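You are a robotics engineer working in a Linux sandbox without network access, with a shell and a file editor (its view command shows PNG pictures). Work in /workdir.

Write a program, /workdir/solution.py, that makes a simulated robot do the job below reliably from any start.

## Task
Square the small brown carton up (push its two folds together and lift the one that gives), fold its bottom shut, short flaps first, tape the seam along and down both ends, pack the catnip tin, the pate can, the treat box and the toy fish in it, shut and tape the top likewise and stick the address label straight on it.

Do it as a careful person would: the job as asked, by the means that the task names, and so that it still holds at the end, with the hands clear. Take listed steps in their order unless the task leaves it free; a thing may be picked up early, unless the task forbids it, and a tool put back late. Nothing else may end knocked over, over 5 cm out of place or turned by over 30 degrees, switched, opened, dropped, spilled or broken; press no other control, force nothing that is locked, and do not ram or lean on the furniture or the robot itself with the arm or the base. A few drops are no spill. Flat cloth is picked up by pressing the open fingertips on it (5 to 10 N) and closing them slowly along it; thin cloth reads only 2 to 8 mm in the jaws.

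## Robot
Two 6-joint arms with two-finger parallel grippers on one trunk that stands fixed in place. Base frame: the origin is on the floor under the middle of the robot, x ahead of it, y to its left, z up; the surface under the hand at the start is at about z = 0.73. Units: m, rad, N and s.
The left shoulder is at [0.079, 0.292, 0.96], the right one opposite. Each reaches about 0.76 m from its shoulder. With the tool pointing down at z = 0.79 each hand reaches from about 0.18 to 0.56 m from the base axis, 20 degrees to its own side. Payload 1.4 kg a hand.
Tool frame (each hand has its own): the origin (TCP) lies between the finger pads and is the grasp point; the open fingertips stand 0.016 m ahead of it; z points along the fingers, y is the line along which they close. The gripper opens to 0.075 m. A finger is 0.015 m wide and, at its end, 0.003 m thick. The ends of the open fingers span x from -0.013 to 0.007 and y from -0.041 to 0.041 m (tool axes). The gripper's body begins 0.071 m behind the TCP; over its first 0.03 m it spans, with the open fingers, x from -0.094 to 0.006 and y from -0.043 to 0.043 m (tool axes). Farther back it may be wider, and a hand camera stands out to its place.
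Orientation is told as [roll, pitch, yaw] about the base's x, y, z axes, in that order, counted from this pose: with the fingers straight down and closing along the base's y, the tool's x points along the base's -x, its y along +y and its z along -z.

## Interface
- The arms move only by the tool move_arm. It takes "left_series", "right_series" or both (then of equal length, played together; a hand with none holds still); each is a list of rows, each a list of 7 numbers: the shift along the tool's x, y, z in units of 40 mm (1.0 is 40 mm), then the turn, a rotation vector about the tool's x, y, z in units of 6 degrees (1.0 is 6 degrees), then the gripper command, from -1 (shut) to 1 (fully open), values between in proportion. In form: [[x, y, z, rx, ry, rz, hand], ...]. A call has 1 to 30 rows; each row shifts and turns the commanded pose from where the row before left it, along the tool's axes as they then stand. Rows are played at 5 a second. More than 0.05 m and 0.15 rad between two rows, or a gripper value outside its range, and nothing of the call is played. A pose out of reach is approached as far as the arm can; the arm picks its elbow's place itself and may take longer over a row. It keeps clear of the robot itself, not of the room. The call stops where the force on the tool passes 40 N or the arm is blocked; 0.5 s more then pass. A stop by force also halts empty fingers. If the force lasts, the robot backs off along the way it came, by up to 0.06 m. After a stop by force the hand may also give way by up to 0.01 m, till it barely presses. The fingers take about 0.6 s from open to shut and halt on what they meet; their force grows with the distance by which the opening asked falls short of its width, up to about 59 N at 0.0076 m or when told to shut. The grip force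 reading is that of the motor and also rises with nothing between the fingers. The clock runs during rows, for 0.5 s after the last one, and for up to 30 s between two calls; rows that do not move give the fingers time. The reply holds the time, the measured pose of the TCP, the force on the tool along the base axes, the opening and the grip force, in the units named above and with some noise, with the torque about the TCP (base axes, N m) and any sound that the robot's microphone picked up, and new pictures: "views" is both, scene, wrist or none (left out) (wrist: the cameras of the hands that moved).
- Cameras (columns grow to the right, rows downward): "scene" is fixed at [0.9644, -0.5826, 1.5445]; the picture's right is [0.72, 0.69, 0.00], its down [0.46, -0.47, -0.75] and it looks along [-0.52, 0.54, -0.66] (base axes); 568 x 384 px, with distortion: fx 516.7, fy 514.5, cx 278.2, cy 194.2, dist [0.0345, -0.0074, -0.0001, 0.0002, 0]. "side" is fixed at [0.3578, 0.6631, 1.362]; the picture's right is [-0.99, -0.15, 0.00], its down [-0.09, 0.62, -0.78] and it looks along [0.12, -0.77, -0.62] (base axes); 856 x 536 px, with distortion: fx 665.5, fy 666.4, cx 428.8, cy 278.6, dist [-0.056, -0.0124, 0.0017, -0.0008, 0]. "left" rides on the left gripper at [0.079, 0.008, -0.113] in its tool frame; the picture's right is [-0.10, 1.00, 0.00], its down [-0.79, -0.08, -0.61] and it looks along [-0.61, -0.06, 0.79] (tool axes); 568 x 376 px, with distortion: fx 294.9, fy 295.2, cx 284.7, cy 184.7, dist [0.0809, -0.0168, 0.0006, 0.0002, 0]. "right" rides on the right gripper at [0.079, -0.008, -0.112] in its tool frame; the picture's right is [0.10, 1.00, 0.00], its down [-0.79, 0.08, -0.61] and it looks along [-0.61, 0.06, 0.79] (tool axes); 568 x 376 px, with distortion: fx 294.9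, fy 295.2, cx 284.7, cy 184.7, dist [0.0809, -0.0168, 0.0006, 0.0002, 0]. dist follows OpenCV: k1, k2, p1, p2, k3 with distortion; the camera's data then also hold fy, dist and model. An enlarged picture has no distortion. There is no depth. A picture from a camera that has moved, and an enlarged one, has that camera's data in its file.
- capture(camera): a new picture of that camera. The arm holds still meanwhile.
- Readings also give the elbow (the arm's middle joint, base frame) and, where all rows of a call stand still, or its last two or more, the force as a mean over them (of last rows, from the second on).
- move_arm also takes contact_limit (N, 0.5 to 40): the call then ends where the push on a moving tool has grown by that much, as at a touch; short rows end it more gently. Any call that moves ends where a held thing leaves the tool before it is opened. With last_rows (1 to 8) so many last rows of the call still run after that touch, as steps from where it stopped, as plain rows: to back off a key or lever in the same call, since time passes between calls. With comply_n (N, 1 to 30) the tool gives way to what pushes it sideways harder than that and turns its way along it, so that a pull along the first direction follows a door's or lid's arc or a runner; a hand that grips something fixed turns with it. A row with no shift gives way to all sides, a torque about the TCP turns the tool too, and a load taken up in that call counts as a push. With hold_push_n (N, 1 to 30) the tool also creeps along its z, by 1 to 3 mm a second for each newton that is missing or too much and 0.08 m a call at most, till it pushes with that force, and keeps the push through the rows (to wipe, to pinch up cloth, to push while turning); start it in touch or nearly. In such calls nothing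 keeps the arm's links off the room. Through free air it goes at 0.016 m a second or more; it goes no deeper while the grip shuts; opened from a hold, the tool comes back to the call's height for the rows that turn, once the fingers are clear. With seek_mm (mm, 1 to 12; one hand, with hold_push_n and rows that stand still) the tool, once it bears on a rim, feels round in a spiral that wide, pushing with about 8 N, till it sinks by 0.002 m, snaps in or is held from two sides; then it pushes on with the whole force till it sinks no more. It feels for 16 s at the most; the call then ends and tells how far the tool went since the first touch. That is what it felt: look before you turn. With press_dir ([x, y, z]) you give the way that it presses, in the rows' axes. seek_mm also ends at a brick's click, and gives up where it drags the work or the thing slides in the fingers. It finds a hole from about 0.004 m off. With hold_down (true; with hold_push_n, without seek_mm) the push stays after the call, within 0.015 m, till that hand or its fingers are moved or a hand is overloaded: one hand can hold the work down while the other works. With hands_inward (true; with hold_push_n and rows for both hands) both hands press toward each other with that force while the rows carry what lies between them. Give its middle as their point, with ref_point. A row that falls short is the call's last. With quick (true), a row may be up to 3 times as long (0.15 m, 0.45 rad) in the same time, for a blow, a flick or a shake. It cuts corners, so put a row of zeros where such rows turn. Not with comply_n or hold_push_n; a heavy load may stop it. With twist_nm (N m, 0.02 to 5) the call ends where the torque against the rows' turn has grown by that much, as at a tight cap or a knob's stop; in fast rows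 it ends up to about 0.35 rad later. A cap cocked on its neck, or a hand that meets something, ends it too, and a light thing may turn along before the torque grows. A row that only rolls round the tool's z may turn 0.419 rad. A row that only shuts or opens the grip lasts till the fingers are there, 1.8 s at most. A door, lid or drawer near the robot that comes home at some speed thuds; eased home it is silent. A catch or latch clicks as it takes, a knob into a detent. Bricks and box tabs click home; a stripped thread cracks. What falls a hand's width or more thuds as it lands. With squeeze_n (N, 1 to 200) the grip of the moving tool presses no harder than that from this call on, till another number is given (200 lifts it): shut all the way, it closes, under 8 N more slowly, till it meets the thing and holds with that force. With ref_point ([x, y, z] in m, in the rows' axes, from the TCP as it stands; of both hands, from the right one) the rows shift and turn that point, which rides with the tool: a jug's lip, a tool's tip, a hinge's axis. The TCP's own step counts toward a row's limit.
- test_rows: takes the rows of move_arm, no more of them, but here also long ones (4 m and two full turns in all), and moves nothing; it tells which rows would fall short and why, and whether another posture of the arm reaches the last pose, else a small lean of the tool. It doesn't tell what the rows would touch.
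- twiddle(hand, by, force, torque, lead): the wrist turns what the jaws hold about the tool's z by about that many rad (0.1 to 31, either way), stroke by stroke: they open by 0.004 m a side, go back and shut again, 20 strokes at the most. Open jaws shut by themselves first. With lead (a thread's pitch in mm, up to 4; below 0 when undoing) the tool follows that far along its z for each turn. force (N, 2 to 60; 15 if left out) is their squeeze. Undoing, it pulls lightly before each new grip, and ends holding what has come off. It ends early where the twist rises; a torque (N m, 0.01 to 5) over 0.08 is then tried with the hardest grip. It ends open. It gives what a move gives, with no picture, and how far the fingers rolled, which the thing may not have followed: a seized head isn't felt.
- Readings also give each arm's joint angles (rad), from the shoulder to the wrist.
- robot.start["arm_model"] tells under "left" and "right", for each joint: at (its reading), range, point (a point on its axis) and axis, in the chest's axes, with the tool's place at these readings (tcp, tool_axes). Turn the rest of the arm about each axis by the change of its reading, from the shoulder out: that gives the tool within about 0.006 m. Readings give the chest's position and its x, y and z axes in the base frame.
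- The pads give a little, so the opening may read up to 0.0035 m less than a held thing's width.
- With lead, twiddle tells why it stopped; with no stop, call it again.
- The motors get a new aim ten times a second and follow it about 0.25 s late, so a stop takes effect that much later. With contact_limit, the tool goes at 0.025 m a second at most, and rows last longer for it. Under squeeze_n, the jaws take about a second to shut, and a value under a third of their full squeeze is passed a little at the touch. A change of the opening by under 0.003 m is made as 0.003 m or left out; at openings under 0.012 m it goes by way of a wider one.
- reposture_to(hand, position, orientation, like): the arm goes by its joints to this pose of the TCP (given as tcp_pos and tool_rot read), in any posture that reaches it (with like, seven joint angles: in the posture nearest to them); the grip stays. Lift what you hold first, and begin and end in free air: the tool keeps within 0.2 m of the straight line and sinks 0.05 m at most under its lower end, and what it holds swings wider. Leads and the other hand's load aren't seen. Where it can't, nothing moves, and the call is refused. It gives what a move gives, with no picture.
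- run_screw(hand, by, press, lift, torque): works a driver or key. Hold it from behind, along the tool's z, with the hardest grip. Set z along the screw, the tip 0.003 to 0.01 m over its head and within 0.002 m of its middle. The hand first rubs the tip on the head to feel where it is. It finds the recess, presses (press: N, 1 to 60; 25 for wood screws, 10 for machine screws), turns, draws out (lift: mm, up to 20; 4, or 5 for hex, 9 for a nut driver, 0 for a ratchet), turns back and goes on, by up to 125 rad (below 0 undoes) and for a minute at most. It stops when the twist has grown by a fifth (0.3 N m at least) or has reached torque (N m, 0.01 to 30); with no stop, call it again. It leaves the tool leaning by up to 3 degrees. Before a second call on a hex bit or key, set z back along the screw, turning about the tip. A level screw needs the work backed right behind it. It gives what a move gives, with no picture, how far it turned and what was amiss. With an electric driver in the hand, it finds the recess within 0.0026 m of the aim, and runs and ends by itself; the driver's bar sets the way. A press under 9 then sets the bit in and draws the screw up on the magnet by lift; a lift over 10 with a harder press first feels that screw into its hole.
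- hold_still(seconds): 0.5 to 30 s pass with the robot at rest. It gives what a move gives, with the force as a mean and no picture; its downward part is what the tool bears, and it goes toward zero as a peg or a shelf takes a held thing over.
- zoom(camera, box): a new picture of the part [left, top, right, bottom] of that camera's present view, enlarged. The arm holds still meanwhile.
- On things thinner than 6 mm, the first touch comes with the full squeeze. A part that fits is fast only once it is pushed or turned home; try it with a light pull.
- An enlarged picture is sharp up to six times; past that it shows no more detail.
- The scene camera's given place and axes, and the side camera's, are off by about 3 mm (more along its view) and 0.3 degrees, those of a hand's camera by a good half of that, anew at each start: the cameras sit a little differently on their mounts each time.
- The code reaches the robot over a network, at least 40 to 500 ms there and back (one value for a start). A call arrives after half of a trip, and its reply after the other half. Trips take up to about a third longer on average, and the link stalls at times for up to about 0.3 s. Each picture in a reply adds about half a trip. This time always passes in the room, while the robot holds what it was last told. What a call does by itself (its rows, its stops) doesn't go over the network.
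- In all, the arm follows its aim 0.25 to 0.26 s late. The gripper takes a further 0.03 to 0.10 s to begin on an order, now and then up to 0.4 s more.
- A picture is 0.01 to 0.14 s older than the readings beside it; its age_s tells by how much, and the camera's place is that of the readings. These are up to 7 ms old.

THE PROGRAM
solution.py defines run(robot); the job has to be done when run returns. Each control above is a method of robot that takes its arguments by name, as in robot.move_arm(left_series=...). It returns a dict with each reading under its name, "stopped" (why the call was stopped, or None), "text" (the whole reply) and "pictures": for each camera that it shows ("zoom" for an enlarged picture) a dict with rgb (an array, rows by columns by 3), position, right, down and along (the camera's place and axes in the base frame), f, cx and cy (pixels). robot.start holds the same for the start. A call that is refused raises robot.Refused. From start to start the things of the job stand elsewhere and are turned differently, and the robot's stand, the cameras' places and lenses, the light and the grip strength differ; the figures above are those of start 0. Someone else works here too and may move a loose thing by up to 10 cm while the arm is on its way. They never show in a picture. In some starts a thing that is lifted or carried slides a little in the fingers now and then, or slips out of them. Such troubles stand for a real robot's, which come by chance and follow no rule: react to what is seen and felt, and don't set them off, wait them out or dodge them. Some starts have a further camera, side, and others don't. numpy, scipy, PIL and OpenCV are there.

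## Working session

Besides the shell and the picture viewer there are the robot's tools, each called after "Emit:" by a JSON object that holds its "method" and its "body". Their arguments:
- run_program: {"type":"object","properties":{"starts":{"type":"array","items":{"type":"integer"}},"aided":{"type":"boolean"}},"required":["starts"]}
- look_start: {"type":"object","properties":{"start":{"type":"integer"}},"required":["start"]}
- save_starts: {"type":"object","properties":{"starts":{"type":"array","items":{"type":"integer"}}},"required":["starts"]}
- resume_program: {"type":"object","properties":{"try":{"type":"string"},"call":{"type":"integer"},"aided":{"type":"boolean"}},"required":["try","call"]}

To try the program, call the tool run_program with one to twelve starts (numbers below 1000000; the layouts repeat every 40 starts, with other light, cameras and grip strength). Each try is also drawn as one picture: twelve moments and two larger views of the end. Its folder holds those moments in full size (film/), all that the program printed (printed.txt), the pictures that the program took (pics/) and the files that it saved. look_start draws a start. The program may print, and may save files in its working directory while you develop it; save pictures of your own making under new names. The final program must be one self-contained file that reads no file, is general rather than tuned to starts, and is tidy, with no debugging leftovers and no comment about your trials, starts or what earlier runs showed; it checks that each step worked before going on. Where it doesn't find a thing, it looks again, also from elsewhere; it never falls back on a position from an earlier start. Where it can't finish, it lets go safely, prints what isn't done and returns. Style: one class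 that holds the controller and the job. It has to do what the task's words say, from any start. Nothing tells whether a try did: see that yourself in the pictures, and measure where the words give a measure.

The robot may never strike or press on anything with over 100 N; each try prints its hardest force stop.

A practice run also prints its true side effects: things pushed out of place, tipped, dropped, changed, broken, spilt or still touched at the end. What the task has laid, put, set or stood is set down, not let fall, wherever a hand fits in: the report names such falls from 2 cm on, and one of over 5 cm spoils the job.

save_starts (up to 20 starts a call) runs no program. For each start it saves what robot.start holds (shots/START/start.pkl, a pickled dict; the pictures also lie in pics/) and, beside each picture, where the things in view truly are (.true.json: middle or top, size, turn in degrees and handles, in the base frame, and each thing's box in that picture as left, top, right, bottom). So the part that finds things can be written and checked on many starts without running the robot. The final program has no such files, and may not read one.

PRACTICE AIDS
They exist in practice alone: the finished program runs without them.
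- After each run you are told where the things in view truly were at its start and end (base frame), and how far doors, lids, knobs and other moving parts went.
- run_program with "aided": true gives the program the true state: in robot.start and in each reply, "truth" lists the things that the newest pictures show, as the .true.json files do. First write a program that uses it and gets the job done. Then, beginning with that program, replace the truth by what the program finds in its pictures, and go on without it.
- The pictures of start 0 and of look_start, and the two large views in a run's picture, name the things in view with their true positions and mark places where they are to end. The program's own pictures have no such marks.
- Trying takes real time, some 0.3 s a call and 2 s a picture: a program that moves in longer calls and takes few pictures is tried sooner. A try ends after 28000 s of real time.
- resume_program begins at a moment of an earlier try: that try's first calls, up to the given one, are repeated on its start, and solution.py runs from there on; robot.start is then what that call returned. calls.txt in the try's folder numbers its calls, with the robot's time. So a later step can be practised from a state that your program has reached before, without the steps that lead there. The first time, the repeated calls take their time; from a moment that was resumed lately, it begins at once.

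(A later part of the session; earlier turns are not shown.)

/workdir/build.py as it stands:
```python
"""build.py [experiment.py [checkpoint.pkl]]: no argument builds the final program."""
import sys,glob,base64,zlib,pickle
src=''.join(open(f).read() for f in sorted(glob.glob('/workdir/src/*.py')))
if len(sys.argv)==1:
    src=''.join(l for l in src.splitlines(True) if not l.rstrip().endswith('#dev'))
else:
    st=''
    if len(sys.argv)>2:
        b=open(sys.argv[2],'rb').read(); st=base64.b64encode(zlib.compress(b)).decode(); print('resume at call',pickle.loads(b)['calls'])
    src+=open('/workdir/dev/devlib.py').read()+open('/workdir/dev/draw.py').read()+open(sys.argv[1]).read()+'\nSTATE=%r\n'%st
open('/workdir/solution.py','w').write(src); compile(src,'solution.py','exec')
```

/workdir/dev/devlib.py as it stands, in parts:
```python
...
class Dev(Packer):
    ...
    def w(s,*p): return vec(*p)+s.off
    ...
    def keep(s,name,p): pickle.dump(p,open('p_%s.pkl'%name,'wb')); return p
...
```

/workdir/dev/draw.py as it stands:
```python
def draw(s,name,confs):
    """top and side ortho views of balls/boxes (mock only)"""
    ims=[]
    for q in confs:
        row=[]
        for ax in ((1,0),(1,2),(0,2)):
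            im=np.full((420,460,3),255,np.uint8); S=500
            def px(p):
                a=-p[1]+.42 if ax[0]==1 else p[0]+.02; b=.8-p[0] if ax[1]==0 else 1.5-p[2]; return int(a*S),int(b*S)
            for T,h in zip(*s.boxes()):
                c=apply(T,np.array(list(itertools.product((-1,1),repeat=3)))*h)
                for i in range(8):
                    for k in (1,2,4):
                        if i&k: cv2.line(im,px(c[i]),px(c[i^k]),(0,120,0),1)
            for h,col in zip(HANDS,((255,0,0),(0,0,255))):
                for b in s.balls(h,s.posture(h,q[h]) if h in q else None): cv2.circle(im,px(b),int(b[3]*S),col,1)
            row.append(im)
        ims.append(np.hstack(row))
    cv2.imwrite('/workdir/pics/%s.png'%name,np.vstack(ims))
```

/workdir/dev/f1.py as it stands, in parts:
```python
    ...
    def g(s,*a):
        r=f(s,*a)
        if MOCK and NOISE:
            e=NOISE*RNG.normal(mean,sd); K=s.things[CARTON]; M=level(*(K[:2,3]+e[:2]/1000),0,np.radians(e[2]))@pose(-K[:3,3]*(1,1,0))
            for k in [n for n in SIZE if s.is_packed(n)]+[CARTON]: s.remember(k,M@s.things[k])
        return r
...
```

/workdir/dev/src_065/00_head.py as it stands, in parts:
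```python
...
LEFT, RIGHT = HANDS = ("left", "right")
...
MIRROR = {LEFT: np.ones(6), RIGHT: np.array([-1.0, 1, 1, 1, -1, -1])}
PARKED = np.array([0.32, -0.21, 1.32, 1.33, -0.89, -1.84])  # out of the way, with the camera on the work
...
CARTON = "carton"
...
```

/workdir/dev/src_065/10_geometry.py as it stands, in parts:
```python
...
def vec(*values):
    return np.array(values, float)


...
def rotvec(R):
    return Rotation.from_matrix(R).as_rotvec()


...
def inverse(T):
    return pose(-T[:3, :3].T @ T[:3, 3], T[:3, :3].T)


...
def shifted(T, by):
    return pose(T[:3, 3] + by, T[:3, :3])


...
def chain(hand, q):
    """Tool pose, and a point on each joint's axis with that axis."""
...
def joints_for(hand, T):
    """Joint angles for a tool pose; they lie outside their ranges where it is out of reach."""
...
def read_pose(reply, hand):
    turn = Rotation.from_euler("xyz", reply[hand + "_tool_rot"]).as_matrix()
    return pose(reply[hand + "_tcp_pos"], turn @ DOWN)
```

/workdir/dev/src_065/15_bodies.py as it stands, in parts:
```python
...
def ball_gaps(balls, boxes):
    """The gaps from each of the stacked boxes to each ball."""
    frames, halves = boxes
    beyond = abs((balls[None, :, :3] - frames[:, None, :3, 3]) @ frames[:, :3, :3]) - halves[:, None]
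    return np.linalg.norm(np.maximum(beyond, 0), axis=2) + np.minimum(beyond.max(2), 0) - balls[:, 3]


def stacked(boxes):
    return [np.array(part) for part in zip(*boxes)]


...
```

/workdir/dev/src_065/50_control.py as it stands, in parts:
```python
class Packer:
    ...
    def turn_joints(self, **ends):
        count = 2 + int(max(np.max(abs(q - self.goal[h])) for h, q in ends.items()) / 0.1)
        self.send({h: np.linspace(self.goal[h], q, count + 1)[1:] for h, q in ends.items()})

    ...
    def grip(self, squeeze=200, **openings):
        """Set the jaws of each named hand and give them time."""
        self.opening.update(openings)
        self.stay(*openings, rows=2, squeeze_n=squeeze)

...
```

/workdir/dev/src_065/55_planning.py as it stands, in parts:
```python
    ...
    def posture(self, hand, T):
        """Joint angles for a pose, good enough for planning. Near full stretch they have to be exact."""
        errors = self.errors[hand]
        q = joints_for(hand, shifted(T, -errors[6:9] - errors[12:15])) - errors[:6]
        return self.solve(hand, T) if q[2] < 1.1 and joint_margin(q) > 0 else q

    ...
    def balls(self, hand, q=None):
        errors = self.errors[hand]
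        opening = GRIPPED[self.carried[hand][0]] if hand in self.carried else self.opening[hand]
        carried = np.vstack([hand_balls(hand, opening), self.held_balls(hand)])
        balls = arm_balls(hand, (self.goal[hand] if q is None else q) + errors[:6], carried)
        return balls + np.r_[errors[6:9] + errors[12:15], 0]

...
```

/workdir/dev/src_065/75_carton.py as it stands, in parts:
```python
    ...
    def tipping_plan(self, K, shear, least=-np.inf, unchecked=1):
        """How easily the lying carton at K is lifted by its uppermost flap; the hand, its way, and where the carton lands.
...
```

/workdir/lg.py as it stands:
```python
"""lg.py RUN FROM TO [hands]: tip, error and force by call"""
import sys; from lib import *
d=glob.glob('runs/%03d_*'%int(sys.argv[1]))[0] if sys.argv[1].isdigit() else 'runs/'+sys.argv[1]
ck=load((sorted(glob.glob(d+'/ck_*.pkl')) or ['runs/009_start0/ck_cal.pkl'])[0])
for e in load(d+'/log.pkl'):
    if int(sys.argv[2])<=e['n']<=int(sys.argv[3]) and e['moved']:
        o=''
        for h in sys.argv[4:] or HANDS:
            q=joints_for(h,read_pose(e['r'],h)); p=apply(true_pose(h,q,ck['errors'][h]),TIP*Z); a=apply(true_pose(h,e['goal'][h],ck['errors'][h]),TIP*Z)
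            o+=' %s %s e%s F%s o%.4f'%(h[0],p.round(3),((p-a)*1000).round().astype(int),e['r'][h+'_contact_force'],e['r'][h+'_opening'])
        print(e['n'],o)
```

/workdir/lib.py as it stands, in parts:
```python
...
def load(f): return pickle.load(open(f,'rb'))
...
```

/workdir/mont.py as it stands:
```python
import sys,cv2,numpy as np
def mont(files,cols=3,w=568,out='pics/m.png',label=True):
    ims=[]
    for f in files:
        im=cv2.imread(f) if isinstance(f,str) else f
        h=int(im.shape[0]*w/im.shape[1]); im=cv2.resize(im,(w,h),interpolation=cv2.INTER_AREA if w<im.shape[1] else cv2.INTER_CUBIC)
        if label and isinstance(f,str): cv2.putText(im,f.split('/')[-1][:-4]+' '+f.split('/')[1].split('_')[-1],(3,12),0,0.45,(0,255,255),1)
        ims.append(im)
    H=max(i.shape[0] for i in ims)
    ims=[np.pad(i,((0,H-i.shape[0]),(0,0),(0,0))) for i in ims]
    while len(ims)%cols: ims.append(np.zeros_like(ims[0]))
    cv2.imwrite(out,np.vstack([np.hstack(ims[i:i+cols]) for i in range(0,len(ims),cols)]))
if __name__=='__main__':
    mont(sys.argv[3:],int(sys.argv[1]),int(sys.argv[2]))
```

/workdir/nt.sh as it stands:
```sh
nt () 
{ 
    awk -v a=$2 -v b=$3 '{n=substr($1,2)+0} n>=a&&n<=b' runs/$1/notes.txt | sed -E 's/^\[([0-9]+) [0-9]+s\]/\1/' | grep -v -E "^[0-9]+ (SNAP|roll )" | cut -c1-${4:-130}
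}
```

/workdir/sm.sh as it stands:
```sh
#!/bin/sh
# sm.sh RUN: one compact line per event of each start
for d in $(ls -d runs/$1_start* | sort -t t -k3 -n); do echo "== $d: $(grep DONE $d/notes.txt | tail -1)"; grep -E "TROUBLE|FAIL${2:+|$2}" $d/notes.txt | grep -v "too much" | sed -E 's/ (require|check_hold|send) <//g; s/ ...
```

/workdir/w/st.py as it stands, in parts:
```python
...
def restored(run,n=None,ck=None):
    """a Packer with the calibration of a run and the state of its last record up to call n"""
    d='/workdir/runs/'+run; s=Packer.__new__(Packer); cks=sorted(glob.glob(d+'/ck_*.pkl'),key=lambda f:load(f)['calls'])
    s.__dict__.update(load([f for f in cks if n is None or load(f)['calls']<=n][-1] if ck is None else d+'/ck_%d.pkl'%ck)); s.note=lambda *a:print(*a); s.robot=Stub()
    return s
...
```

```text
truly, parts that move: small brown carton front bottom flap turns from 90 (shut) to 0 (open) degrees: 0 at the start, 0 to 0 on the way, 0 at the end; small brown carton left bottom flap turns from 90 (shut) to 0 (open) degrees: 0 at the start, 0 to 0 on the way, -0 at the end; small brown carton left wall turns from 90 (shut) to 0 (open) degrees: 2 at the start, 2 to 135 on the way, 83.5 at the end; small brown carton back bottom flap turns from 90 (shut) to 0 (open) degrees: 0 at the start, 0 to 0 on the way, 0 at the end; small brown carton back wall turns from 90 (shut) to 0 (open) degrees: 178 at the start, 45 to 178 on the way, 96.5 at the end; small brown carton right bottom flap turns from 90 (shut) to 0 (open) degrees: -0 at the start, -0 to -0 on the way, -0 at the end; small brown carton right wall turns from 90 (shut) to 0 (open) degrees: 2 at the start, 2 to 135 on the way, 83.5 at the end; small brown carton left top flap turns from 90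 (shut) to 0 (open) degrees: 0 at the start, 0 to 0 on the way, -0 at the end

start 11: the program ran to its end; ended at 1875 s after 794 calls; force stops 0; side effects: none; picture: runs/065_start11/film.png
truly, at the start (base frame, m): small brown carton middle [0.406, 0.284, 0.734], turned -96.0 degrees; catnip tin middle [0.258, -0.005, 0.75], turned -66.0 degrees; small brown carton inside top [0.361, 0.289, 0.81], turned -96.0 degrees; pate can middle [0.335, -0.116, 0.747], turned 37.0 degrees; treat box middle [0.36, -0.029, 0.748], turned 93.0 degrees; toy fish middle [0.573, -0.02, 0.743], turned -96.0 degrees; address label middle [0.476, -0.157, 0.807], turned -102.0 degrees; small brown carton front bottom flap middle [0.317, 0.293, 0.734], turned to 0.0 degrees (shut 90.0, open 0.0); small brown carton left bottom flap middle [0.324, 0.323, 0.74], turned to 0.0 degrees (shut 90.0, open 0.0); small brown carton back bottom flap middle [0.301, 0.144, 0.743], turned to 0.0 degrees (shut 90.0, open 0.0); small brown carton left wall middle [0.409, 0.314, 0.74], turned to 2.0 degrees (shut 90.0, open 0.0); small brown carton back wall middle [0.389, 0.135, 0.743], turned to 178.0 degrees (shut 90.0, open 0.0); small brown carton left top flap middle [0.493, 0.304, 0.74], turned to 0.0 degrees (shut 90.0, open 0.0); small brown carton front top flap middle [0.494, 0.274, 0.734], turned to 0.0 degrees (shut 90.0, open 0.0); small brown carton back top flap middle [0.478, 0.125, 0.743], turned to 0.0 degrees (shut 90.0, open 0.0); label feeder middle [0.502, -0.163, 0.769], turned -102.0 degrees
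truly, at the end (base frame, m): small brown carton middle [0.443, -0.016, 0.784], turned -156.0 degrees; catnip tin middle [0.447, 0.034, 0.757], turned -100.0 degrees; pate can middle [0.399, 0.012, 0.754], turned -152.0 degrees; treat box middle [0.412, 0.092, 0.754], turned 115.0 degrees; toy fish middle [0.344, 0.061, 0.75], turned -155.0 degrees; address label middle [0.416, 0.025, 0.837], turned -66.0 degrees
truly, parts that move: small brown carton front bottom flap turns from 90 (shut) to 0 (open) degrees: 0 at the start, 0 to 90.5 on the way, 90 at the end; small brown carton left bottom flap turns from 90 (shut) to 0 (open) degrees: 0 at the start, 0 to 161.1 on the way, 89.7 at the end; small brown carton back bottom flap turns from 90 (shut) to 0 (open) degrees: 0 at the start, -18.5 to 90.5 on the way, 90 at the end; small brown carton left wall turns from 90 (shut) to 0 (open) degrees: 2 at the start, 2 to 135 on the way, 87.4 at the end; small brown carton back wall turns from 90 (shut) to 0 (open) degrees: 178 at the start, 45 to 178 on the way, 92.6 at the end; small brown carton left top flap turns from 90 (shut) to 0 (open) degrees: 0 at the start, -61.8 to 161.8 on the way, 97.9 at the end; small brown carton front top flap turns from 90 (shut) to 0 (open) degrees: 0 at the start, -60 to 90.5 on the way, 90.4 at the end; small brown carton back top flap turns from 90 (shut) to 0 (open) degrees: 0 at the start, -61.2 to 90.4 on the way, 90.3 at the end

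start 25: the program ran to its end; ended at 1965 s after 857 calls; force stops 0; side effects: none; picture: runs/065_start25/film.png
truly, at the start (base frame, m): small brown carton middle [0.461, 0.223, 0.734], turned -107.0 degrees; catnip tin middle [0.287, -0.068, 0.75], turned -157.0 degrees; small brown carton inside top [0.418, 0.236, 0.81], turned -107.0 degrees; pate can middle [0.273, -0.222, 0.747], turned -114.0 degrees; treat box middle [0.38, -0.064, 0.748], turned 37.0 degrees; toy fish middle [0.362, -0.202, 0.743], turned 63.0 degrees; address label middle [0.484, -0.166, 0.807], turned -84.0 degrees; small brown carton left bottom flap middle [0.388, 0.277, 0.74], turned to 0.0 degrees (shut 90.0, open 0.0); small brown carton front bottom flap middle [0.376, 0.249, 0.734], turned to 0.0 degrees (shut 90.0, open 0.0); small brown carton left wall middle [0.469, 0.252, 0.74], turned to 2.0 degrees (shut 90.0, open 0.0); red tape gun middle [0.425, 0.448, 0.761], turned 7.0 degrees; small brown carton left top flap middle [0.551, 0.228, 0.74], turned to 0.0 degrees (shut 90.0, open 0.0); small brown carton back bottom flap middle [0.333, 0.105, 0.743], turned to 0.0 degrees (shut 90.0, open 0.0); small brown carton front top flap middle [0.546, 0.198, 0.734], turned to 0.0 degrees (shut 90.0, open 0.0); small brown carton back wall middle [0.418, 0.08, 0.743], turned to 178.0 degrees (shut 90.0, open 0.0); small brown carton right bottom flap middle [0.328, 0.075, 0.736], turned to -0.0 degrees (shut 90.0, open 0.0)
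truly, at the end (base frame, m): small brown carton middle [0.449, -0.014, 0.784], turned -155.0 degrees; catnip tin middle [0.452, 0.04, 0.757], turned 172.0 degrees; pate can middle [0.407, 0.014, 0.753], turned 51.0 degrees; treat box middle [0.418, 0.1, 0.754], turned 116.0 degrees; toy fish middle [0.344, 0.062, 0.75], turned 24.0 degrees; address label middle [0.426, 0.029, 0.837], turned -64.0 degrees
truly, parts that move: small brown carton left bottom flap turns from 90 (shut) to 0 (open) degrees: 0 at the start, -0.9 to 160 on the way, 89.7 at the end; small brown carton front bottom flap turns from 90 (shut) to 0 (open) degrees: 0 at the start, -1.3 to 90.5 on the way, 90 at the end; small brown carton left wall turns from 90 (shut) to 0 (open) degrees: 2 at the start, 2 to 135 on the way, 88.5 at the end; small brown carton left top flap turns from 90 (shut) to 0 (open) degrees: 0 at the start, -61.6 to 141.3 on the way, 90 at the end; small brown carton back bottom flap turns from 90 (shut) to 0 (open) degrees: 0 at the start, -16.5 to 90.5 on the way, 90 at the end; small brown carton front top flap turns from 90 (shut) to 0 (open) degrees: 0 at the start, -60 to 90.3 on the way, 90.3 at the end; small brown carton back wall turns from 90 (shut) to 0 (open) degrees: 178 at the start, 45 to 178 on the way, 91.5 at the end; small brown carton right bottom flap turns from 90 (shut) to 0 (open) degrees: -0 at the start, -0 to 160.7 on the way, 89.7 at the end

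start 29: the program ran to its end; ended at 1710 s after 801 calls; force stops 0; side effects: none; picture: runs/065_start29/film.png
truly, at the start (base frame, m): small brown carton middle [0.575, 0.237, 0.734], turned -110.0 degrees; catnip tin middle [0.394, -0.01, 0.75], turned -19.0 degrees; small brown carton inside top [0.533, 0.252, 0.81], turned -110.0 degrees; pate can middle [0.389, -0.184, 0.747], turned 47.0 degrees; treat box middle [0.507, -0.081, 0.748], turned -103.0 degrees; toy fish middle [0.525, -0.213, 0.743], turned 160.0 degrees; address label middle [0.623, -0.194, 0.807], turned -83.0 degrees; small brown carton back bottom flap middle [0.44, 0.127, 0.743], turned to 0.0 degrees (shut 90.0, open 0.0); small brown carton right bottom flap middle [0.433, 0.097, 0.736], turned to -0.0 degrees (shut 90.0, open 0.0); small brown carton front bottom flap middle [0.491, 0.268, 0.734], turned to 0.0 degrees (shut 90.0, open 0.0); small brown carton left bottom flap middle [0.505, 0.295, 0.74], turned to 0.0 degrees (shut 90.0, open 0.0); small brown carton back wall middle [0.524, 0.096, 0.743], turned to 178.0 degrees (shut 90.0, open 0.0); small brown carton right wall middle [0.513, 0.068, 0.736], turned to 2.0 degrees (shut 90.0, open 0.0); small brown carton left wall middle [0.585, 0.265, 0.74], turned to 2.0 degrees (shut 90.0, open 0.0); red tape gun middle [0.496, 0.45, 0.761], turned 4.0 degrees; small brown carton back top flap middle [0.607, 0.066, 0.743], turned to 0.0 degrees (shut 90.0, open 0.0)
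truly, at the end (base frame, m): small brown carton middle [0.441, -0.028, 0.784], turned -162.0 degrees; catnip tin middle [0.447, 0.021, 0.756], turned -54.0 degrees; small brown carton inside top [0.418, 0.046, 0.74], turned -162.0 degrees; pate can middle [0.398, 0.003, 0.754], turned -160.0 degrees; treat box middle [0.41, 0.08, 0.754], turned -71.0 degrees; toy fish middle [0.338, 0.057, 0.75], turned -162.0 degrees; address label middle [0.426, 0.013, 0.837], turned -70.0 degrees
truly, parts that move: small brown carton back bottom flap turns from 90 (shut) to 0 (open) degrees: 0 at the start, -14.9 to 90.6 on the way, 90 at the end; small brown carton right bottom flap turns from 90 (shut) to 0 (open) degrees: -0 at the start, -0 to 163.4 on the way, 89.7 at the end; small brown carton front bottom flap turns from 90 (shut) to 0 (open) degrees: 0 at the start, -4.7 to 90.6 on the way, 90 at the end; small brown carton left bottom flap turns from 90 (shut) to 0 (open) degrees: 0 at the start, 0 to 159.5 on the way, 89.7 at the end; small brown carton back wall turns from 90 (shut) to 0 (open) degrees: 178 at the start, 45 to 178 on the way, 92.6 at the end; small brown carton right wall turns from 90 (shut) to 0 (open) degrees: 2 at the start, 2 to 135 on the way, 87.4 at the end; small brown carton left wall turns from 90 (shut) to 0 (open) degrees: 2 at the start, 2 to 135 on the way, 87.4 at the end; small brown carton back top flap turns from 90 (shut) to 0 (open) degrees: 0 at the start, -61.5 to 90.4 on the way, 90.3 at the end

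start 33: the program ran to its end; ended at 1837 s after 846 calls; force stops 1, the hardest at 40 N; side effects: none; picture: runs/065_start33/film.png
truly, at the start (base frame, m): small brown carton middle [0.387, 0.122, 0.734], turned 25.0 degrees; catnip tin middle [0.283, -0.043, 0.75], turned 128.0 degrees; small brown carton inside top [0.406, 0.081, 0.81], turned 25.0 degrees; pate can middle [0.309, -0.148, 0.747], turned 113.0 degrees; treat box middle [0.429, -0.209, 0.748], turned -128.0 degrees; toy fish middle [0.437, -0.106, 0.743], turned -22.0 degrees; address label middle [0.535, -0.208, 0.807], turned -88.0 degrees; small brown carton left top flap middle [0.323, 0.186, 0.74], turned to 0.0 degrees (shut 90.0, open 0.0); small brown carton left wall middle [0.359, 0.109, 0.74], turned to 2.0 degrees (shut 90.0, open 0.0); small brown carton front top flap middle [0.349, 0.202, 0.734], turned to 0.0 degrees (shut 90.0, open 0.0); small brown carton left bottom flap middle [0.395, 0.032, 0.74], turned to 0.0 degrees (shut 90.0, open 0.0); small brown carton front bottom flap middle [0.424, 0.041, 0.734], turned to 0.0 degrees (shut 90.0, open 0.0); small brown carton back top flap middle [0.485, 0.266, 0.743], turned to 0.0 degrees (shut 90.0, open 0.0); small brown carton back wall middle [0.522, 0.185, 0.743], turned to 178.0 degrees (shut 90.0, open 0.0); small brown carton right top flap middle [0.514, 0.275, 0.736], turned to -0.0 degrees (shut 90.0, open 0.0); small brown carton right wall middle [0.55, 0.198, 0.736], turned to 2.0 degrees (shut 90.0, open 0.0)
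truly, at the end (base frame, m): small brown carton middle [0.444, -0.016, 0.784], turned -157.0 degrees; catnip tin middle [0.444, 0.033, 0.756], turned 91.0 degrees; small brown carton inside top [0.414, 0.055, 0.74], turned -157.0 degrees; pate can middle [0.396, 0.008, 0.754], turned -81.0 degrees; treat box middle [0.41, 0.088, 0.754], turned -66.0 degrees; toy fish middle [0.339, 0.063, 0.75], turned 22.0 degrees; address label middle [0.423, 0.028, 0.837], turned -66.0 degrees
truly, parts that move: small brown carton left top flap turns from 90 (shut) to 0 (open) degrees: 0 at the start, -62 to 160.9 on the way, 96.9 at the end; small brown carton left wall turns from 90 (shut) to 0 (open) degrees: 2 at the start, 2 to 135 on the way, 87.4 at the end; small brown carton front top flap turns from 90 (shut) to 0 (open) degrees: 0 at the start, -60.3 to 90.5 on the way, 90.4 at the end; small brown carton left bottom flap turns from 90 (shut) to 0 (open) degrees: 0 at the start, 0 to 162.5 on the way, 89.7 at the end; small brown carton front bottom flap turns from 90 (shut) to 0 (open) degrees: 0 at the start, -3.1 to 90.5 on the way, 90 at the end; small brown carton back top flap turns from 90 (shut) to 0 (open) degrees: 0 at the start, -61.3 to 90.5 on the way, 90.4 at the end; small brown carton back wall turns from 90 (shut) to 0 (open) degrees: 178 at the start, 45 to 178 on the way, 92.6 at the end; small brown carton right top flap turns from 90 (shut) to 0 (open) degrees: -0 at the start, -61.1 to 159.8 on the way, 96.1 at the end

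start 35: the program ran to its end; ended at 1650 s after 758 calls; force stops 1, the hardest at 40 N; side effects: none; picture: runs/065_start35/film.png
truly, at the start (base frame, m): small brown carton middle [0.441, 0.286, 0.734], turned -68.0 degrees; catnip tin middle [0.665, 0.042, 0.75], turned -19.0 degrees; small brown carton inside top [0.4, 0.269, 0.81], turned -68.0 degrees; pate can middle [0.387, -0.121, 0.747], turned 19.0 degrees; treat box middle [0.502, -0.037, 0.748], turned -3.0 degrees; toy fish middle [0.468, -0.155, 0.743], turned -96.0 degrees; address label middle [0.624, -0.101, 0.807], turned -112.0 degrees; small brown carton left bottom flap middle [0.351, 0.282, 0.74], turned to 0.0 degrees (shut 90.0, open 0.0); small brown carton front bottom flap middle [0.359, 0.253, 0.734], turned to 0.0 degrees (shut 90.0, open 0.0); small brown carton left wall middle [0.43, 0.314, 0.74], turned to 2.0 degrees (shut 90.0, open 0.0); small brown carton back bottom flap middle [0.415, 0.114, 0.743], turned to 0.0 degrees (shut 90.0, open 0.0); small brown carton right bottom flap middle [0.43, 0.087, 0.736], turned to -0.0 degrees (shut 90.0, open 0.0); small brown carton back wall middle [0.497, 0.147, 0.743], turned to 178.0 degrees (shut 90.0, open 0.0); small brown carton right wall middle [0.509, 0.119, 0.736], turned to 2.0 degrees (shut 90.0, open 0.0); small brown carton left top flap middle [0.508, 0.346, 0.74], turned to 0.0 degrees (shut 90.0, open 0.0); small brown carton front top flap middle [0.523, 0.319, 0.734], turned to 0.0 degrees (shut 90.0, open 0.0)
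truly, at the end (base frame, m): small brown carton middle [0.44, -0.013, 0.784], turned -157.0 degrees; catnip tin middle [0.444, 0.036, 0.756], turned -14.0 degrees; address label middle [0.421, 0.03, 0.837], turned -66.0 degrees
truly, parts that move: small brown carton left bottom flap turns from 90 (shut) to 0 (open) degrees: 0 at the start, 0 to 159.5 on the way, 89.7 at the end; small brown carton front bottom flap turns from 90 (shut) to 0 (open) degrees: 0 at the start, -2.3 to 90.5 on the way, 90 at the end; small brown carton left wall turns from 90 (shut) to 0 (open) degrees: 2 at the start, 2 to 135 on the way, 87.7 at the end; small brown carton back bottom flap turns from 90 (shut) to 0 (open) degrees: 0 at the start, -14.4 to 90.5 on the way, 90 at the end; small brown carton right bottom flap turns from 90 (shut) to 0 (open) degrees: -0 at the start, -0 to 161.5 on the way, 89.7 at the end; small brown carton back wall turns from 90 (shut) to 0 (open) degrees: 178 at the start, 45 to 178 on the way, 92.3 at the end; small brown carton right wall turns from 90 (shut) to 0 (open) degrees: 2 at the start, 2 to 135 on the way, 87.7 at the end; small brown carton left top flap turns from 90 (shut) to 0 (open) degrees: 0 at the start, -61.7 to 158.6 on the way, 94.8 at the end
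```

```bash
cd /workdir && sh sm.sh 065 "BAD" 190
```

```text
== runs/065_start11: [792 1874s] DONE stick_label real 2905 cpu 182
42 BAD tape gun [-0.  7.  0.] 3.4 tilt 0
502 the catnip tin is not where it was pick_up < stow
== runs/065_start25: [855 1965s] DONE stick_label real 3000 cpu 199
479 the treat box is not in the hand travel < reach < stow
535 the catnip tin is not where it was pick_up < stow
719 the roller has left its way roll < tape_seam
== runs/065_start29: [799 1710s] DONE stick_label real 2650 cpu 169
42 BAD tape gun [-2. 16.  0.] 6.4 tilt 0
50 the pate can is not where it was pick_up < set_aside
603 a move did not finish: out of reach stay < grip < shift_carton < g < carry
664 the tape has torn roll < tape_seam
== runs/065_start33: [844 1836s] DONE stick_label real 2780 cpu 185
42 BAD tape gun [-2. 12.  0.] 5.8 tilt 0
170 a move did not finish: stopped in row 2 (right hand): the force on the tool passed its limit at 40 N (the readings are from after the stop) move < push_folds < g
172 a pose is out of reach move < back_off
239 BAD carton [0.4   0.022 0.858] yaw -118 up 1.00 shear 90 [0 0 1 0 0 0 0 1]
== runs/065_start35: [756 1650s] DONE stick_label real 2650 cpu 164
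178 a move did not finish: stopped in row 1 (left hand): the force on the tool passed its limit at 40 N (the readings are from after the stop) stay < grip < tip_up < g
440 BAD carton [ 0.403 -0.023  0.784] yaw -52 up 1.00 shear 92 [-31 -32 -31 -31  90  90  90  90]
462 BAD carton [ 0.403 -0.023  0.784] yaw -52 up 1.00 shear 92 [-31 -32 -31 -31  90  90  90  90]
483 BAD carton [ 0.403 -0.023  0.784] yaw -52 up 1.00 shear 92 [-31 -32 -31 -31  90  90  90  90]
506 BAD carton [ 0.403 -0.023  0.784] yaw -52 up 1.00 shear 92 [-31 -32 -31 -31  90  90  90  90]
== runs/065_start41: [719 1732s] DONE fold_long_flaps real 2500 cpu 171
480 the toy fish is not in the hand travel < reach < stow
485 BAD toy fish [ 1. -1.  8.] 5.8 tilt 171
511 BAD toy fish [ 1. -3.  8.] 1.6 tilt 171
724 a move did not finish: stopped in row 1 (left hand): the force on the tool passed its limit at 40 N (the readings are from after the stop) stay < grip < pick_up < take_gun < tape_seam
746 the tape gun is not where it was pick_up < take_gun < tape_seam
752 the left arm has no room for its next move pick < carry
753 the left arm has no room for its next move pick < carry
754 the left arm has no room for its next move pick < carry
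== runs/065_start42: [867 2162s] DONE stick_label real 3249 cpu 181
48 the pate can is not where it was pick_up < set_aside
308 the roller has left its way roll < tape_seam
350 the roller has left its way roll < tape_seam
== runs/065_start43: [796 1726s] DONE stick_label real 2709 cpu 172
== runs/065_start47: [773 1744s] DONE stick_label real 2774 cpu 169
== runs/065_start50: [796 1760s] DONE stick_label real 2709 cpu 167
89 BAD treat box [ 4. -6.  0.] 0.5 tilt 0
107 the treat box is not where it was pick_up < set_aside
179 BAD carton [ 0.443 -0.011  0.81 ] yaw -98 up 0.00 shear 84 [0 0 0 0 0 0 0 1]
== runs/065_start55: [181 396s] DONE square_up real 657 cpu 76
48 the catnip tin is not where it was pick_up < set_aside
185 a move did not finish: out of reach travel < reach < tip_up < g
196 a move did not finish: out of reach travel < reach < tip_up < g
207 a move did not finish: out of reach travel < reach < tip_up < g
218 a move did not finish: out of reach travel < reach < tip_up < g
== runs/065_start71: [161 346s] DONE square_up real 655 cpu 93
164 a move did not finish: out of reach travel < reach < tip_up < g
175 a move did not finish: out of reach travel < reach < tip_up < g
185 a move did not finish: out of reach travel < reach < tip_up < g
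195 a move did not finish: out of reach travel < reach < tip_up < g
```

```bash
cd /workdir && . ./nt.sh; nt 065_start55 178 190 420; nt 065_start71 161 166 420; nt 065_start29 596 606 420
```

```text
180 see carton 0.77 [0.299 0.104 0.81 ] yaw -89 up 0 shear 84 [0. 0. 0. 0.]
181 DONE square_up real 657 cpu 76
181 pick tip up 0.45 left [0.4  0.12]
183 TEXT left hand out of reach, approached as far as the arm can: row 6 (row 6: the arm would meet the robot's body; short by 0.005 m and 0.035 rad)
185 TROUBLE a move did not finish: out of reach send < send < travel < reach < tip_up < g < achieve
161 DONE square_up real 655 cpu 93
161 pick tip up 0.51 left [0.4  0.14]
162 TEXT left hand out of reach, approached as far as the arm can: row 29 (row 29: the arm would meet the robot's body; short by 0.008 m and 0.087 rad)
164 TROUBLE a move did not finish: out of reach send < send < travel < reach < tip_up < g < achieve
601 TEXT right hand out of reach, approached as far as the arm can: row 1 (row 1: the arm can't take that pose from this posture; short by 0.0 m and 0.052 rad)
603 TROUBLE a move did not finish: out of reach send < send < stay < grip < shift_carton < g < carry < achieve
```

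```bash
cd /workdir && . ./nt.sh; nt 065_start41 717 756 220; python3 lg.py 065_start41 719 728 left; cat src/15_bodies.py
```

```text
718 see carton 0.71 [0.404 0.049 0.784] yaw 24 up 1 shear 90 [48. 99. 52. 96.]
719 DONE fold_long_flaps real 2500 cpu 171
719 pick place 0.82 False [0.4  0.04] 0.4 now 0.82
721 see tape gun 0.72 [0.238 0.516] -70
724 TEXT stopped in row 1 (left hand): the force on the tool passed its limit at 40 N (the readings are from after the stop); the commanded pose is now the measured one
724 TROUBLE a move did not finish: stopped in row 1 (left hand): the force on the tool passed its limit at 40 N (the readings are from after the stop); the commanded pose is now the measured one send < send < stay < grip
729 see carton 0.66 [0.403 0.048 0.784] yaw 24 up 1 shear 90 [46. 99. 50. 96.]
729 pick place 0.82 False [0.4  0.04] 0.4 now 0.82
730 TEXT heard: thud
733 see tape gun 0.0 [0.215 0.53 ] -88
735 see tape gun 0.0 [0.154 0.367] -55
738 see tape gun 0.14 [0.339 0.358] -171
741 see tape gun 0.27 [0.48  0.035] -28
743 see tape gun 0.16 [ 0.624 -0.615] 104
745 see tape gun 0.77 [0.404 0.308] 180
746 TROUBLE the tape gun is not where it was require < pick_up < take_gun < tape_seam < achieve
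752 see carton 0.71 [0.404 0.048 0.784] yaw 24 up 1 shear 90 [48. 99. 50. 96.]
752 pick place 0.82 False [0.4  0.04] 0.4 now 0.82
752 pick left -4.89 [0]
752 TROUBLE the left arm has no room for its next move require < pick < carry < achieve
753 pick left -4.89 [0]
753 TROUBLE the left arm has no room for its next move require < pick < carry < achieve
754 pick left -4.89 [0]
754 TROUBLE the left arm has no room for its next move require < pick < carry < achieve
755 FAIL line 2431, in troubled < line 2323, in achieve < line 2045, in lay_gun < line 2114, in tape_seam < line 2320, in achieve < line 2169, in tape_end < line 2575, in experiment < line 2453, in run < line 126, in req
755 end left tip [0.36  0.223 1.27 ] err mm [-0.  -1.9 -0.9] deg [0.2 0.2 0.1] F [1.0, 0.6, 1.4] open 0.0
755 end right tip [ 0.351 -0.232  1.279] err mm [-1.1 -0.1  1.5] deg [-0.1 -0.1 -0.3] F [0.6, 1.0, -1.8] open 0.0
720  l [0.255 0.467 0.793] e[-2 -2 -3] F[0.6, -0.5, 0.8] o0.0502
721  l [0.255 0.468 0.793] e[-2 -1 -3] F[0.8, -0.5, 1.7] o0.0502
722  l [0.253 0.468 0.77 ] e[-2 -1 -1] F[0.3, 0.8, 0.7] o0.0502
723  l [0.254 0.47  0.735] e[-1  1 -1] F[0.9, -0.1, 1.6] o0.0502
724  l [0.254 0.47  0.735] e[-1  1 -1] F[-0.6, 0.2, 0.2] o0.0278
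726  l [0.363 0.234 1.251] e[  3   9 -20] F[-0.7, -0.6, -6.8] o0.0218
727  l [0.362 0.233 1.251] e[  2   8 -20] F[-0.4, -0.1, -5.1] o0.0218
728  l [0.362 0.233 1.251] e[  2   8 -20] F[-0.2, 0.9, -5.0] o0.0218


# ---------------------------------------------------------------- bodies
# Arms and what they hold are balls (x, y, z, radius); other things are boxes (pose, half size).

def hand_balls(hand, opening):
    """Balls that cover a gripper and its camera, in the tool's frame, fingertips first."""
    finger = FINGER_BALLS + vec(0, opening / 2, 0, 0)
    return np.vstack([np.stack([finger, finger * vec(1, -1, 1, 1)], 1).reshape(-1, 4),
                      BODY_BALLS * vec(1, SIGN[hand], 1, 1)])


def placed(T, balls):
    return np.column_stack([apply(T, balls[:, :3]), balls[:, 3]])


def arm_balls(hand, q, carried):
    """Balls that cover an arm in posture q, with those that its tool carries first."""
    T, points, axes = chain(hand, q)
    steps = np.arange(6)[:, None] / 5
    links = np.vstack([points[4] + np.outer((0.045, 0.072), axes[4]), points[3] + steps * (points[2] - points[3]),
                       points[2] + steps[1:] * (points[1] - points[2])])
    return np.vstack([placed(T, carried), np.column_stack([links, [0.034] * 2 + [LINK_RADIUS] * 11])])


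def ball_gaps(balls, boxes):
    """The gaps from each of the stacked boxes to each ball."""
    frames, halves = boxes
    beyond = abs((balls[None, :, :3] - frames[:, None, :3, 3]) @ frames[:, :3, :3]) - halves[:, None]
    return np.linalg.norm(np.maximum(beyond, 0), axis=2) + np.minimum(beyond.max(2), 0) - balls[:, 3]


def stacked(boxes):
    return [np.array(part) for part in zip(*boxes)]


def box_corners(boxes):
    signs = np.array(list(itertools.product((-1, 1), repeat=3)))
    return np.array([apply(T, signs * half) for T, half in boxes])


def outline(length, width, height):
    """Points round a level rectangle, as balls of no size."""
    x, y = (np.linspace(-size / 2, size / 2, 2 + int(size / 0.025)) for size in (length, width))
    return np.array([(a, b, height, 0) for a in x for b in y if abs(a) == length / 2 or abs(b) == width / 2])


def gap_between(a, b):
    """The gap between two arms, less the berth that the robot itself keeps round their links."""
    radii = [balls[:, 3] + LINK_BERTH * (balls[:, 3] == LINK_RADIUS) for balls in (a, b)]
    return np.min(cdist(a[:, :3], b[:, :3]) - radii[0][:, None] - radii[1])


def carton_panels(K, shear, flaps):
    """The four walls, then the flaps of the end that is worked on, then the other flaps; long and short in turn.

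    K has x along the long walls and z toward the end that is worked on. A panel's y points out of the carton.
    """
    c, s = np.cos(shear), np.sin(shear)
    long = level(-WIDTH / 2 * c, -WIDTH / 2 * s - BOARD / 2, 0, np.pi), LENGTH / 2, LONG_HINGE
    short = level(LENGTH / 2 + BOARD / 2 * s, -BOARD / 2 * c, 0, np.pi + shear), WIDTH / 2, SHORT_HINGE
    sides = [(K @ half_turn @ T, half, hinge) for half_turn in (np.eye(4), np.diag([-1.0, -1, 1, 1]))
             for T, half, hinge in (long, short)]
    panels = [(T, vec(half, BOARD / 2, hinge)) for T, half, hinge in sides]
    for end, angles in zip((1, -1), flaps):
        panels += [(T @ pose(end * hinge * Z, rot(end * angle * X)) @ pose(end * FLAP / 2 * Z),
                    vec(half - SLOT, BOARD / 2, FLAP / 2)) for (T, half, hinge), angle in zip(sides, angles)]
    return panels
```

```bash
cd /workdir && cat > w/m1.py <<'EOF'
from w.st import *
for run,n in (('065_start55',183),('065_start71',162)):
    s=restored(run,ck=3); L=[l for l in load('/workdir/runs/%s/log.pkl'%run) if l['n']==n][0]; r=L['r']
    q=joints_for(LEFT,read_pose(r,LEFT)); print(run,q,r['left_tcp_pos'],r['left_elbow'])
    e,h,way,_=s.tipping_plan(s.things[CARTON],s.shear); print(e,h)
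    for qq in [q,s.posture(h,shifted(way[0],-.02*Z)),s.posture(h,way[1])]:
        B=s.balls(LEFT,qq); g=ball_gaps(B,stacked(s.solids['stand'])); i=np.unravel_index(g.argmin(),g.shape); print(qq,g.min().round(3),i,B[i[1]],'wrist',chain(LEFT,qq)[1][3:5].ravel())
EOF
./r w/m1.py; python3 lg.py 065_start35 172 180 left; grep -l "robot's body" runs/*/notes.txt; python3 mont.py 2 700 runs/065_start55/s0185* runs/065_start71/s0164* start0/pics/000_side.png start0/pics/000_scene.png; ls runs/065_start55 | head -30
```

```text
065_start55 [-1.363 -0.678  2.464  0.737  0.335 -0.171] [0.1492, 0.1075, 0.9565] [0.03, 0.442, 1.166]
0.45130027424305263 left
[-1.363 -0.678  2.464  0.737  0.335 -0.171] 0.059 (np.int64(0), np.int64(44)) [0.059 0.274 0.966 0.042] wrist [0.082 0.196 1.172 0.091 0.154 1.112]
[-1.686 -0.753  2.791  0.63   0.791  0.23 ] 0.017 (np.int64(0), np.int64(1)) [0.149 0.142 0.886 0.004] wrist [0.05  0.215 1.096 0.046 0.182 1.03 ]
[-1.349 -0.554  2.869  0.115  0.6    0.595] 0.016 (np.int64(0), np.int64(9)) [0.153 0.131 0.892 0.011] wrist [0.082 0.2   1.063 0.093 0.153 1.007]
065_start71 [-1.434 -0.727  2.423  0.85   0.36  -0.348] [0.1303, 0.1151, 0.9686] [0.0391, 0.4541, 1.157]
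0.5083800716903522 left
[-1.434 -0.727  2.423  0.85   0.36  -0.348] 0.055 (np.int64(0), np.int64(44)) [0.075 0.284 0.962 0.042] wrist [0.073 0.206 1.186 0.079 0.165 1.125]
[-1.814 -0.75   2.755  0.755  0.892  0.051] 0.017 (np.int64(0), np.int64(1)) [0.154 0.164 0.886 0.004] wrist [0.039 0.215 1.105 0.032 0.188 1.036]
[-1.421 -0.648  2.872  0.203  0.701  0.53 ] 0.017 (np.int64(0), np.int64(9)) [0.158 0.154 0.891 0.011] wrist [0.074 0.209 1.069 0.081 0.161 1.013]
174  l [ 0.421 -0.007  0.995] e[1 2 5] F[-4.3, 2.1, 0.5] o0.0030
176  l [ 0.481 -0.017  0.973] e[-8  7 27] F[-3.4, 1.8, 9.9] o0.0048
178  l [ 0.489 -0.023  0.963] e[ 0  1 17] F[-0.8, 0.0, 3.0] o0.0296
180  l [ 0.484 -0.     1.024] e[0 2 0] F[-5.5, 0.6, -2.6] o0.0296
runs/065_start55/notes.txt
runs/065_start71/notes.txt
calls.txt
ck_1.pkl
ck_2.pkl
ck_3.pkl
data.pkl
film
film.png
log.pkl
notes.txt
pics
printed.txt
s0050_trouble_side.jpg
s0186_trouble_side.jpg
s0197_trouble_side.jpg
s0208_trouble_side.jpg
s0219_trouble_side.jpg
s0221_end_scene.jpg
s0222_end_side.jpg
solution.py
w_left_1.jpg
w_left_10.jpg
w_left_11.jpg
w_left_12.jpg
w_left_13.jpg
w_left_14.jpg
w_left_15.jpg
w_left_16.jpg
w_left_17.jpg
w_left_18.jpg
w_left_19.jpg[ WARN:0@0.009] global loadsave.cpp:275 findDecoder imread_('runs/065_start55/s0185*'): can't open/read file: check file path/integrity
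Traceback (most recent call last):
  File "/workdir/mont.py", line 14, in <module>
    mont(sys.argv[3:],int(sys.argv[1]),int(sys.argv[2]))
    ~~~~^^^^^^^^^^^^^^^^^^^^^^^^^^^^^^^^^^^^^^^^^^^^^^^^
  File "/workdir/mont.py", line 6, in mont
    h=int(im.shape[0]*w/im.shape[1]); im=cv2.resize(im,(w,h),interpolation=cv2.INTER_AREA if w<im.shape[1] else cv2.INTER_CUBIC)
          ^^^^^^^^
AttributeError: 'NoneType' object has no attribute 'shape'
```

```bash
cd /workdir && python3 mont.py 2 760 runs/065_start55/s0186* runs/065_start71/s016*_trouble* runs/065_start55/s0221* start0/pics/000_scene.png
```

```text
(no output)
```

View /workdir/pics/m.png

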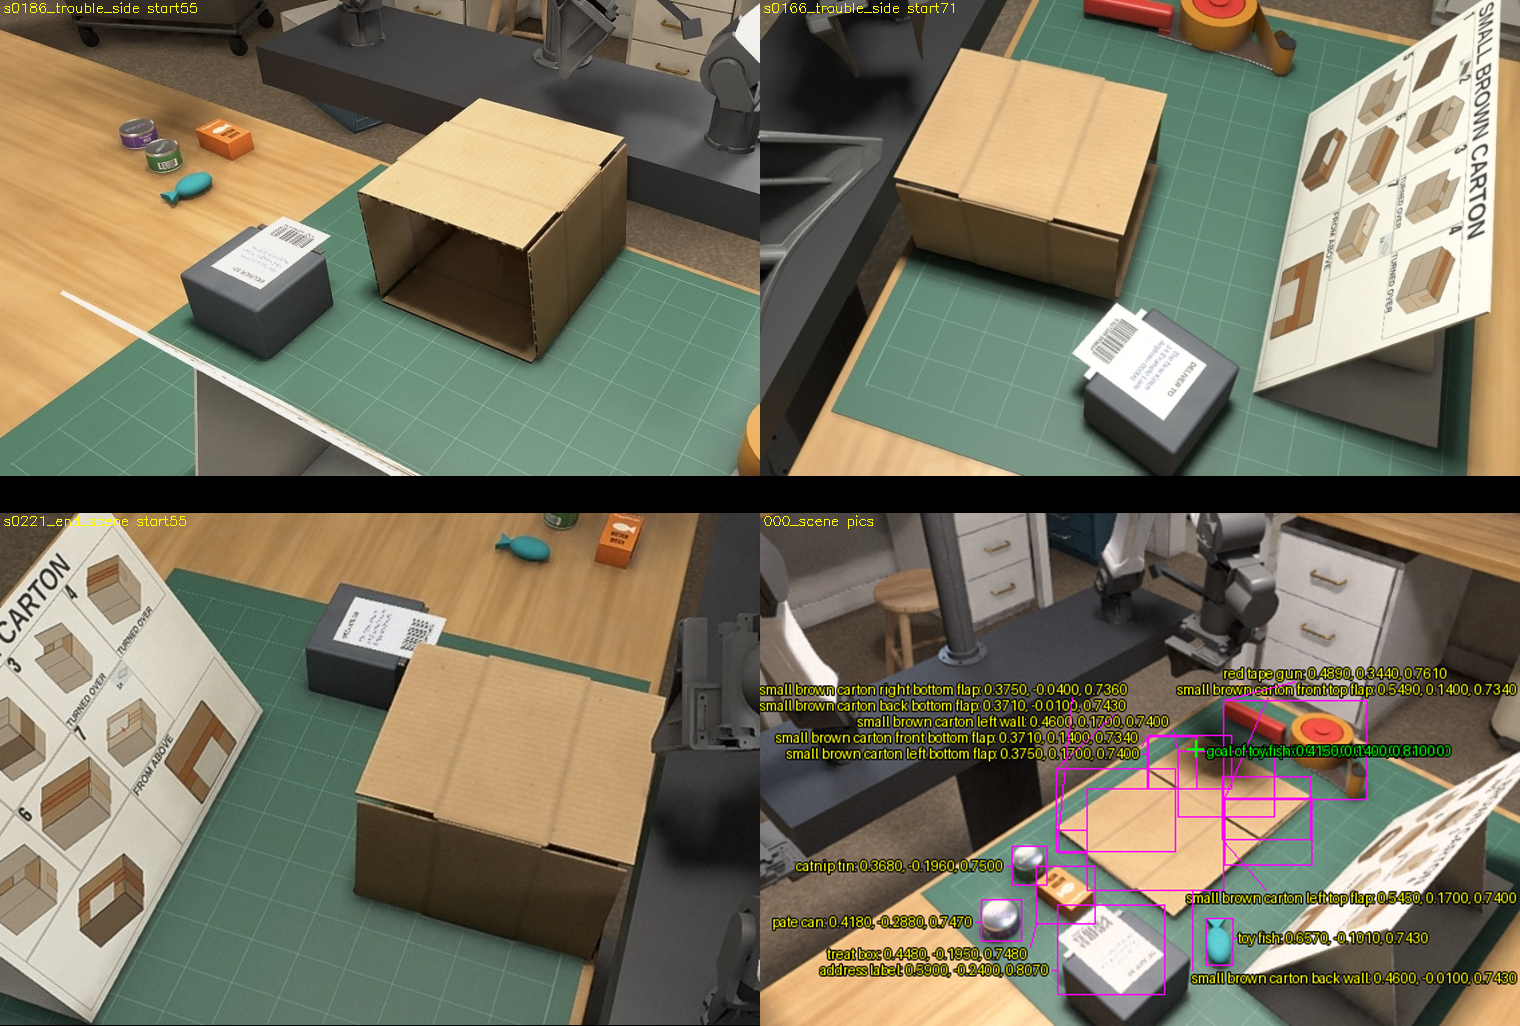

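```bash
cd /workdir && cat > dev/t2.py <<'EOF'
def experiment(s):
    rng=np.random.default_rng(1); out=[]; h=LEFT
    s.turn_joints(right=PARKED*MIRROR[RIGHT]+vec(-.8,0,0,0,0,0),left=vec(-.3,-.1,1.9,1,0,0)); s.grip(left=.07)
    for i in range(260):
        q1=rng.uniform((-1.9,-.9,2.2,-.3,-1,-1.5),(-.6,.2,2.95,1.4,1,1.5))
        if chain(h,q1)[0][0,3]>.2: continue
        Q=np.linspace(s.goal[h],q1,31); P=[s.command[h]]+[chain(h,q)[0] for q in Q[1:]]
        rows=[np.r_[(inverse(a)@b)[:3,3]/.04,rotvec((inverse(a)@b)[:3,:3])/np.radians(6),.87].tolist() for a,b in zip(P,P[1:])]
        try: r=s.robot.r.test_rows(left_series=rows); out.append((Q,r['text']))
        except s.robot.Refused as e: out.append((Q,'REF '+str(e)))
    s.keep('probe',out)
EOF
python3 build.py dev/t2.py
```

```text
(no output)
```

Emit:
{"method": "run_program", "body": {"starts": [55], "aided": true}}

```text
start 55: the program ran to its end; ended at 22 s after 202 calls; force stops 0; side effects: none; picture: runs/066_start55/film.png
truly, at the start (base frame, m): small brown carton middle [0.438, 0.265, 0.734], turned 172.0 degrees; catnip tin middle [0.25, -0.158, 0.75], turned 12.0 degrees; small brown carton inside top [0.444, 0.309, 0.81], turned 172.0 degrees; pate can middle [0.434, 0.088, 0.747], turned 86.0 degrees; treat box middle [0.351, -0.162, 0.748], turned 148.0 degrees; toy fish middle [0.236, -0.017, 0.743], turned -99.0 degrees; address label middle [0.49, -0.09, 0.807], turned -90.0 degrees; small brown carton back top flap middle [0.277, 0.197, 0.743], turned to 0.0 degrees (shut 90.0, open 0.0); small brown carton back wall middle [0.289, 0.285, 0.743], turned to 178.0 degrees (shut 90.0, open 0.0); small brown carton right top flap middle [0.248, 0.205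, 0.736], turned to -0.0 degrees (shut 90.0, open 0.0); small brown carton front top flap middle [0.426, 0.177, 0.734], turned to 0.0 degrees (shut 90.0, open 0.0); small brown carton back bottom flap middle [0.301, 0.373, 0.743], turned to 0.0 degrees (shut 90.0, open 0.0); small brown carton left top flap middle [0.456, 0.176, 0.74], turned to 0.0 degrees (shut 90.0, open 0.0); small brown carton left wall middle [0.468, 0.261, 0.74], turned to 2.0 degrees (shut 90.0, open 0.0); small brown carton front bottom flap middle [0.45, 0.353, 0.734], turned to 0.0 degrees (shut 90.0, open 0.0); small brown carton left bottom flap middle [0.479, 0.345, 0.74], turned to 0.0 degrees (shut 90.0, open 0.0)
truly, at the end (base frame, m): small brown carton middle [0.438, 0.265, 0.734], turned 172.0 degrees; catnip tin middle [0.25, -0.158, 0.75], turned 12.0 degrees; small brown carton inside top [0.444, 0.309, 0.81], turned 172.0 degrees; pate can middle [0.434, 0.088, 0.747], turned 86.0 degrees; treat box middle [0.351, -0.162, 0.748], turned 148.0 degrees; toy fish middle [0.236, -0.017, 0.743], turned -99.0 degrees; address label middle [0.49, -0.09, 0.807], turned -90.0 degrees; small brown carton back top flap middle [0.277, 0.197, 0.743], turned to 0.0 degrees (shut 90.0, open 0.0); small brown carton back wall middle [0.289, 0.285, 0.743], turned to 178.0 degrees (shut 90.0, open 0.0); small brown carton front top flap middle [0.426, 0.177, 0.734], turned to 0.0 degrees (shut 90.0, open 0.0); small brown carton left top flap middle [0.456, 0.176, 0.74], turned to 0.0 degrees (shut 90.0, open 0.0); small brown carton left wall middle [0.468, 0.261, 0.74], turned to 2.0 degrees (shut 90.0, open 0.0); small brown carton back bottom flap middle [0.301, 0.373, 0.743], turned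 to 0.0 degrees (shut 90.0, open 0.0); small brown carton front bottom flap middle [0.45, 0.353, 0.734], turned to 0.0 degrees (shut 90.0, open 0.0); small brown carton left bottom flap middle [0.479, 0.345, 0.74], turned to 0.0 degrees (shut 90.0, open 0.0); red tape gun middle [0.389, 0.494, 0.761], turned 2.0 degrees
truly, parts that move: small brown carton back top flap turns from 90 (shut) to 0 (open) degrees: 0 at the start, 0 to 0 on the way, 0 at the end; small brown carton back wall turns from 90 (shut) to 0 (open) degrees: 178 at the start, 178 to 178 on the way, 178 at the end; small brown carton right top flap turns from 90 (shut) to 0 (open) degrees: -0 at the start, -0 to -0 on the way, -0 at the end; small brown carton front top flap turns from 90 (shut) to 0 (open) degrees: 0 at the start, 0 to 0 on the way, 0 at the end; small brown carton back bottom flap turns from 90 (shut) to 0 (open) degrees: 0 at the start, 0 to 0 on the way, 0 at the end; small brown carton left top flap turns from 90 (shut) to 0 (open) degrees: 0 at the start, 0 to 0 on the way, 0 at the end; small brown carton left wall turns from 90 (shut) to 0 (open) degrees: 2 at the start, 2 to 2 on the way, 2 at the end; small brown carton front bottom flap turns from 90 (shut) to 0 (open) degrees: 0 at the start, 0 to 0 on the way, 0 at the end
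```

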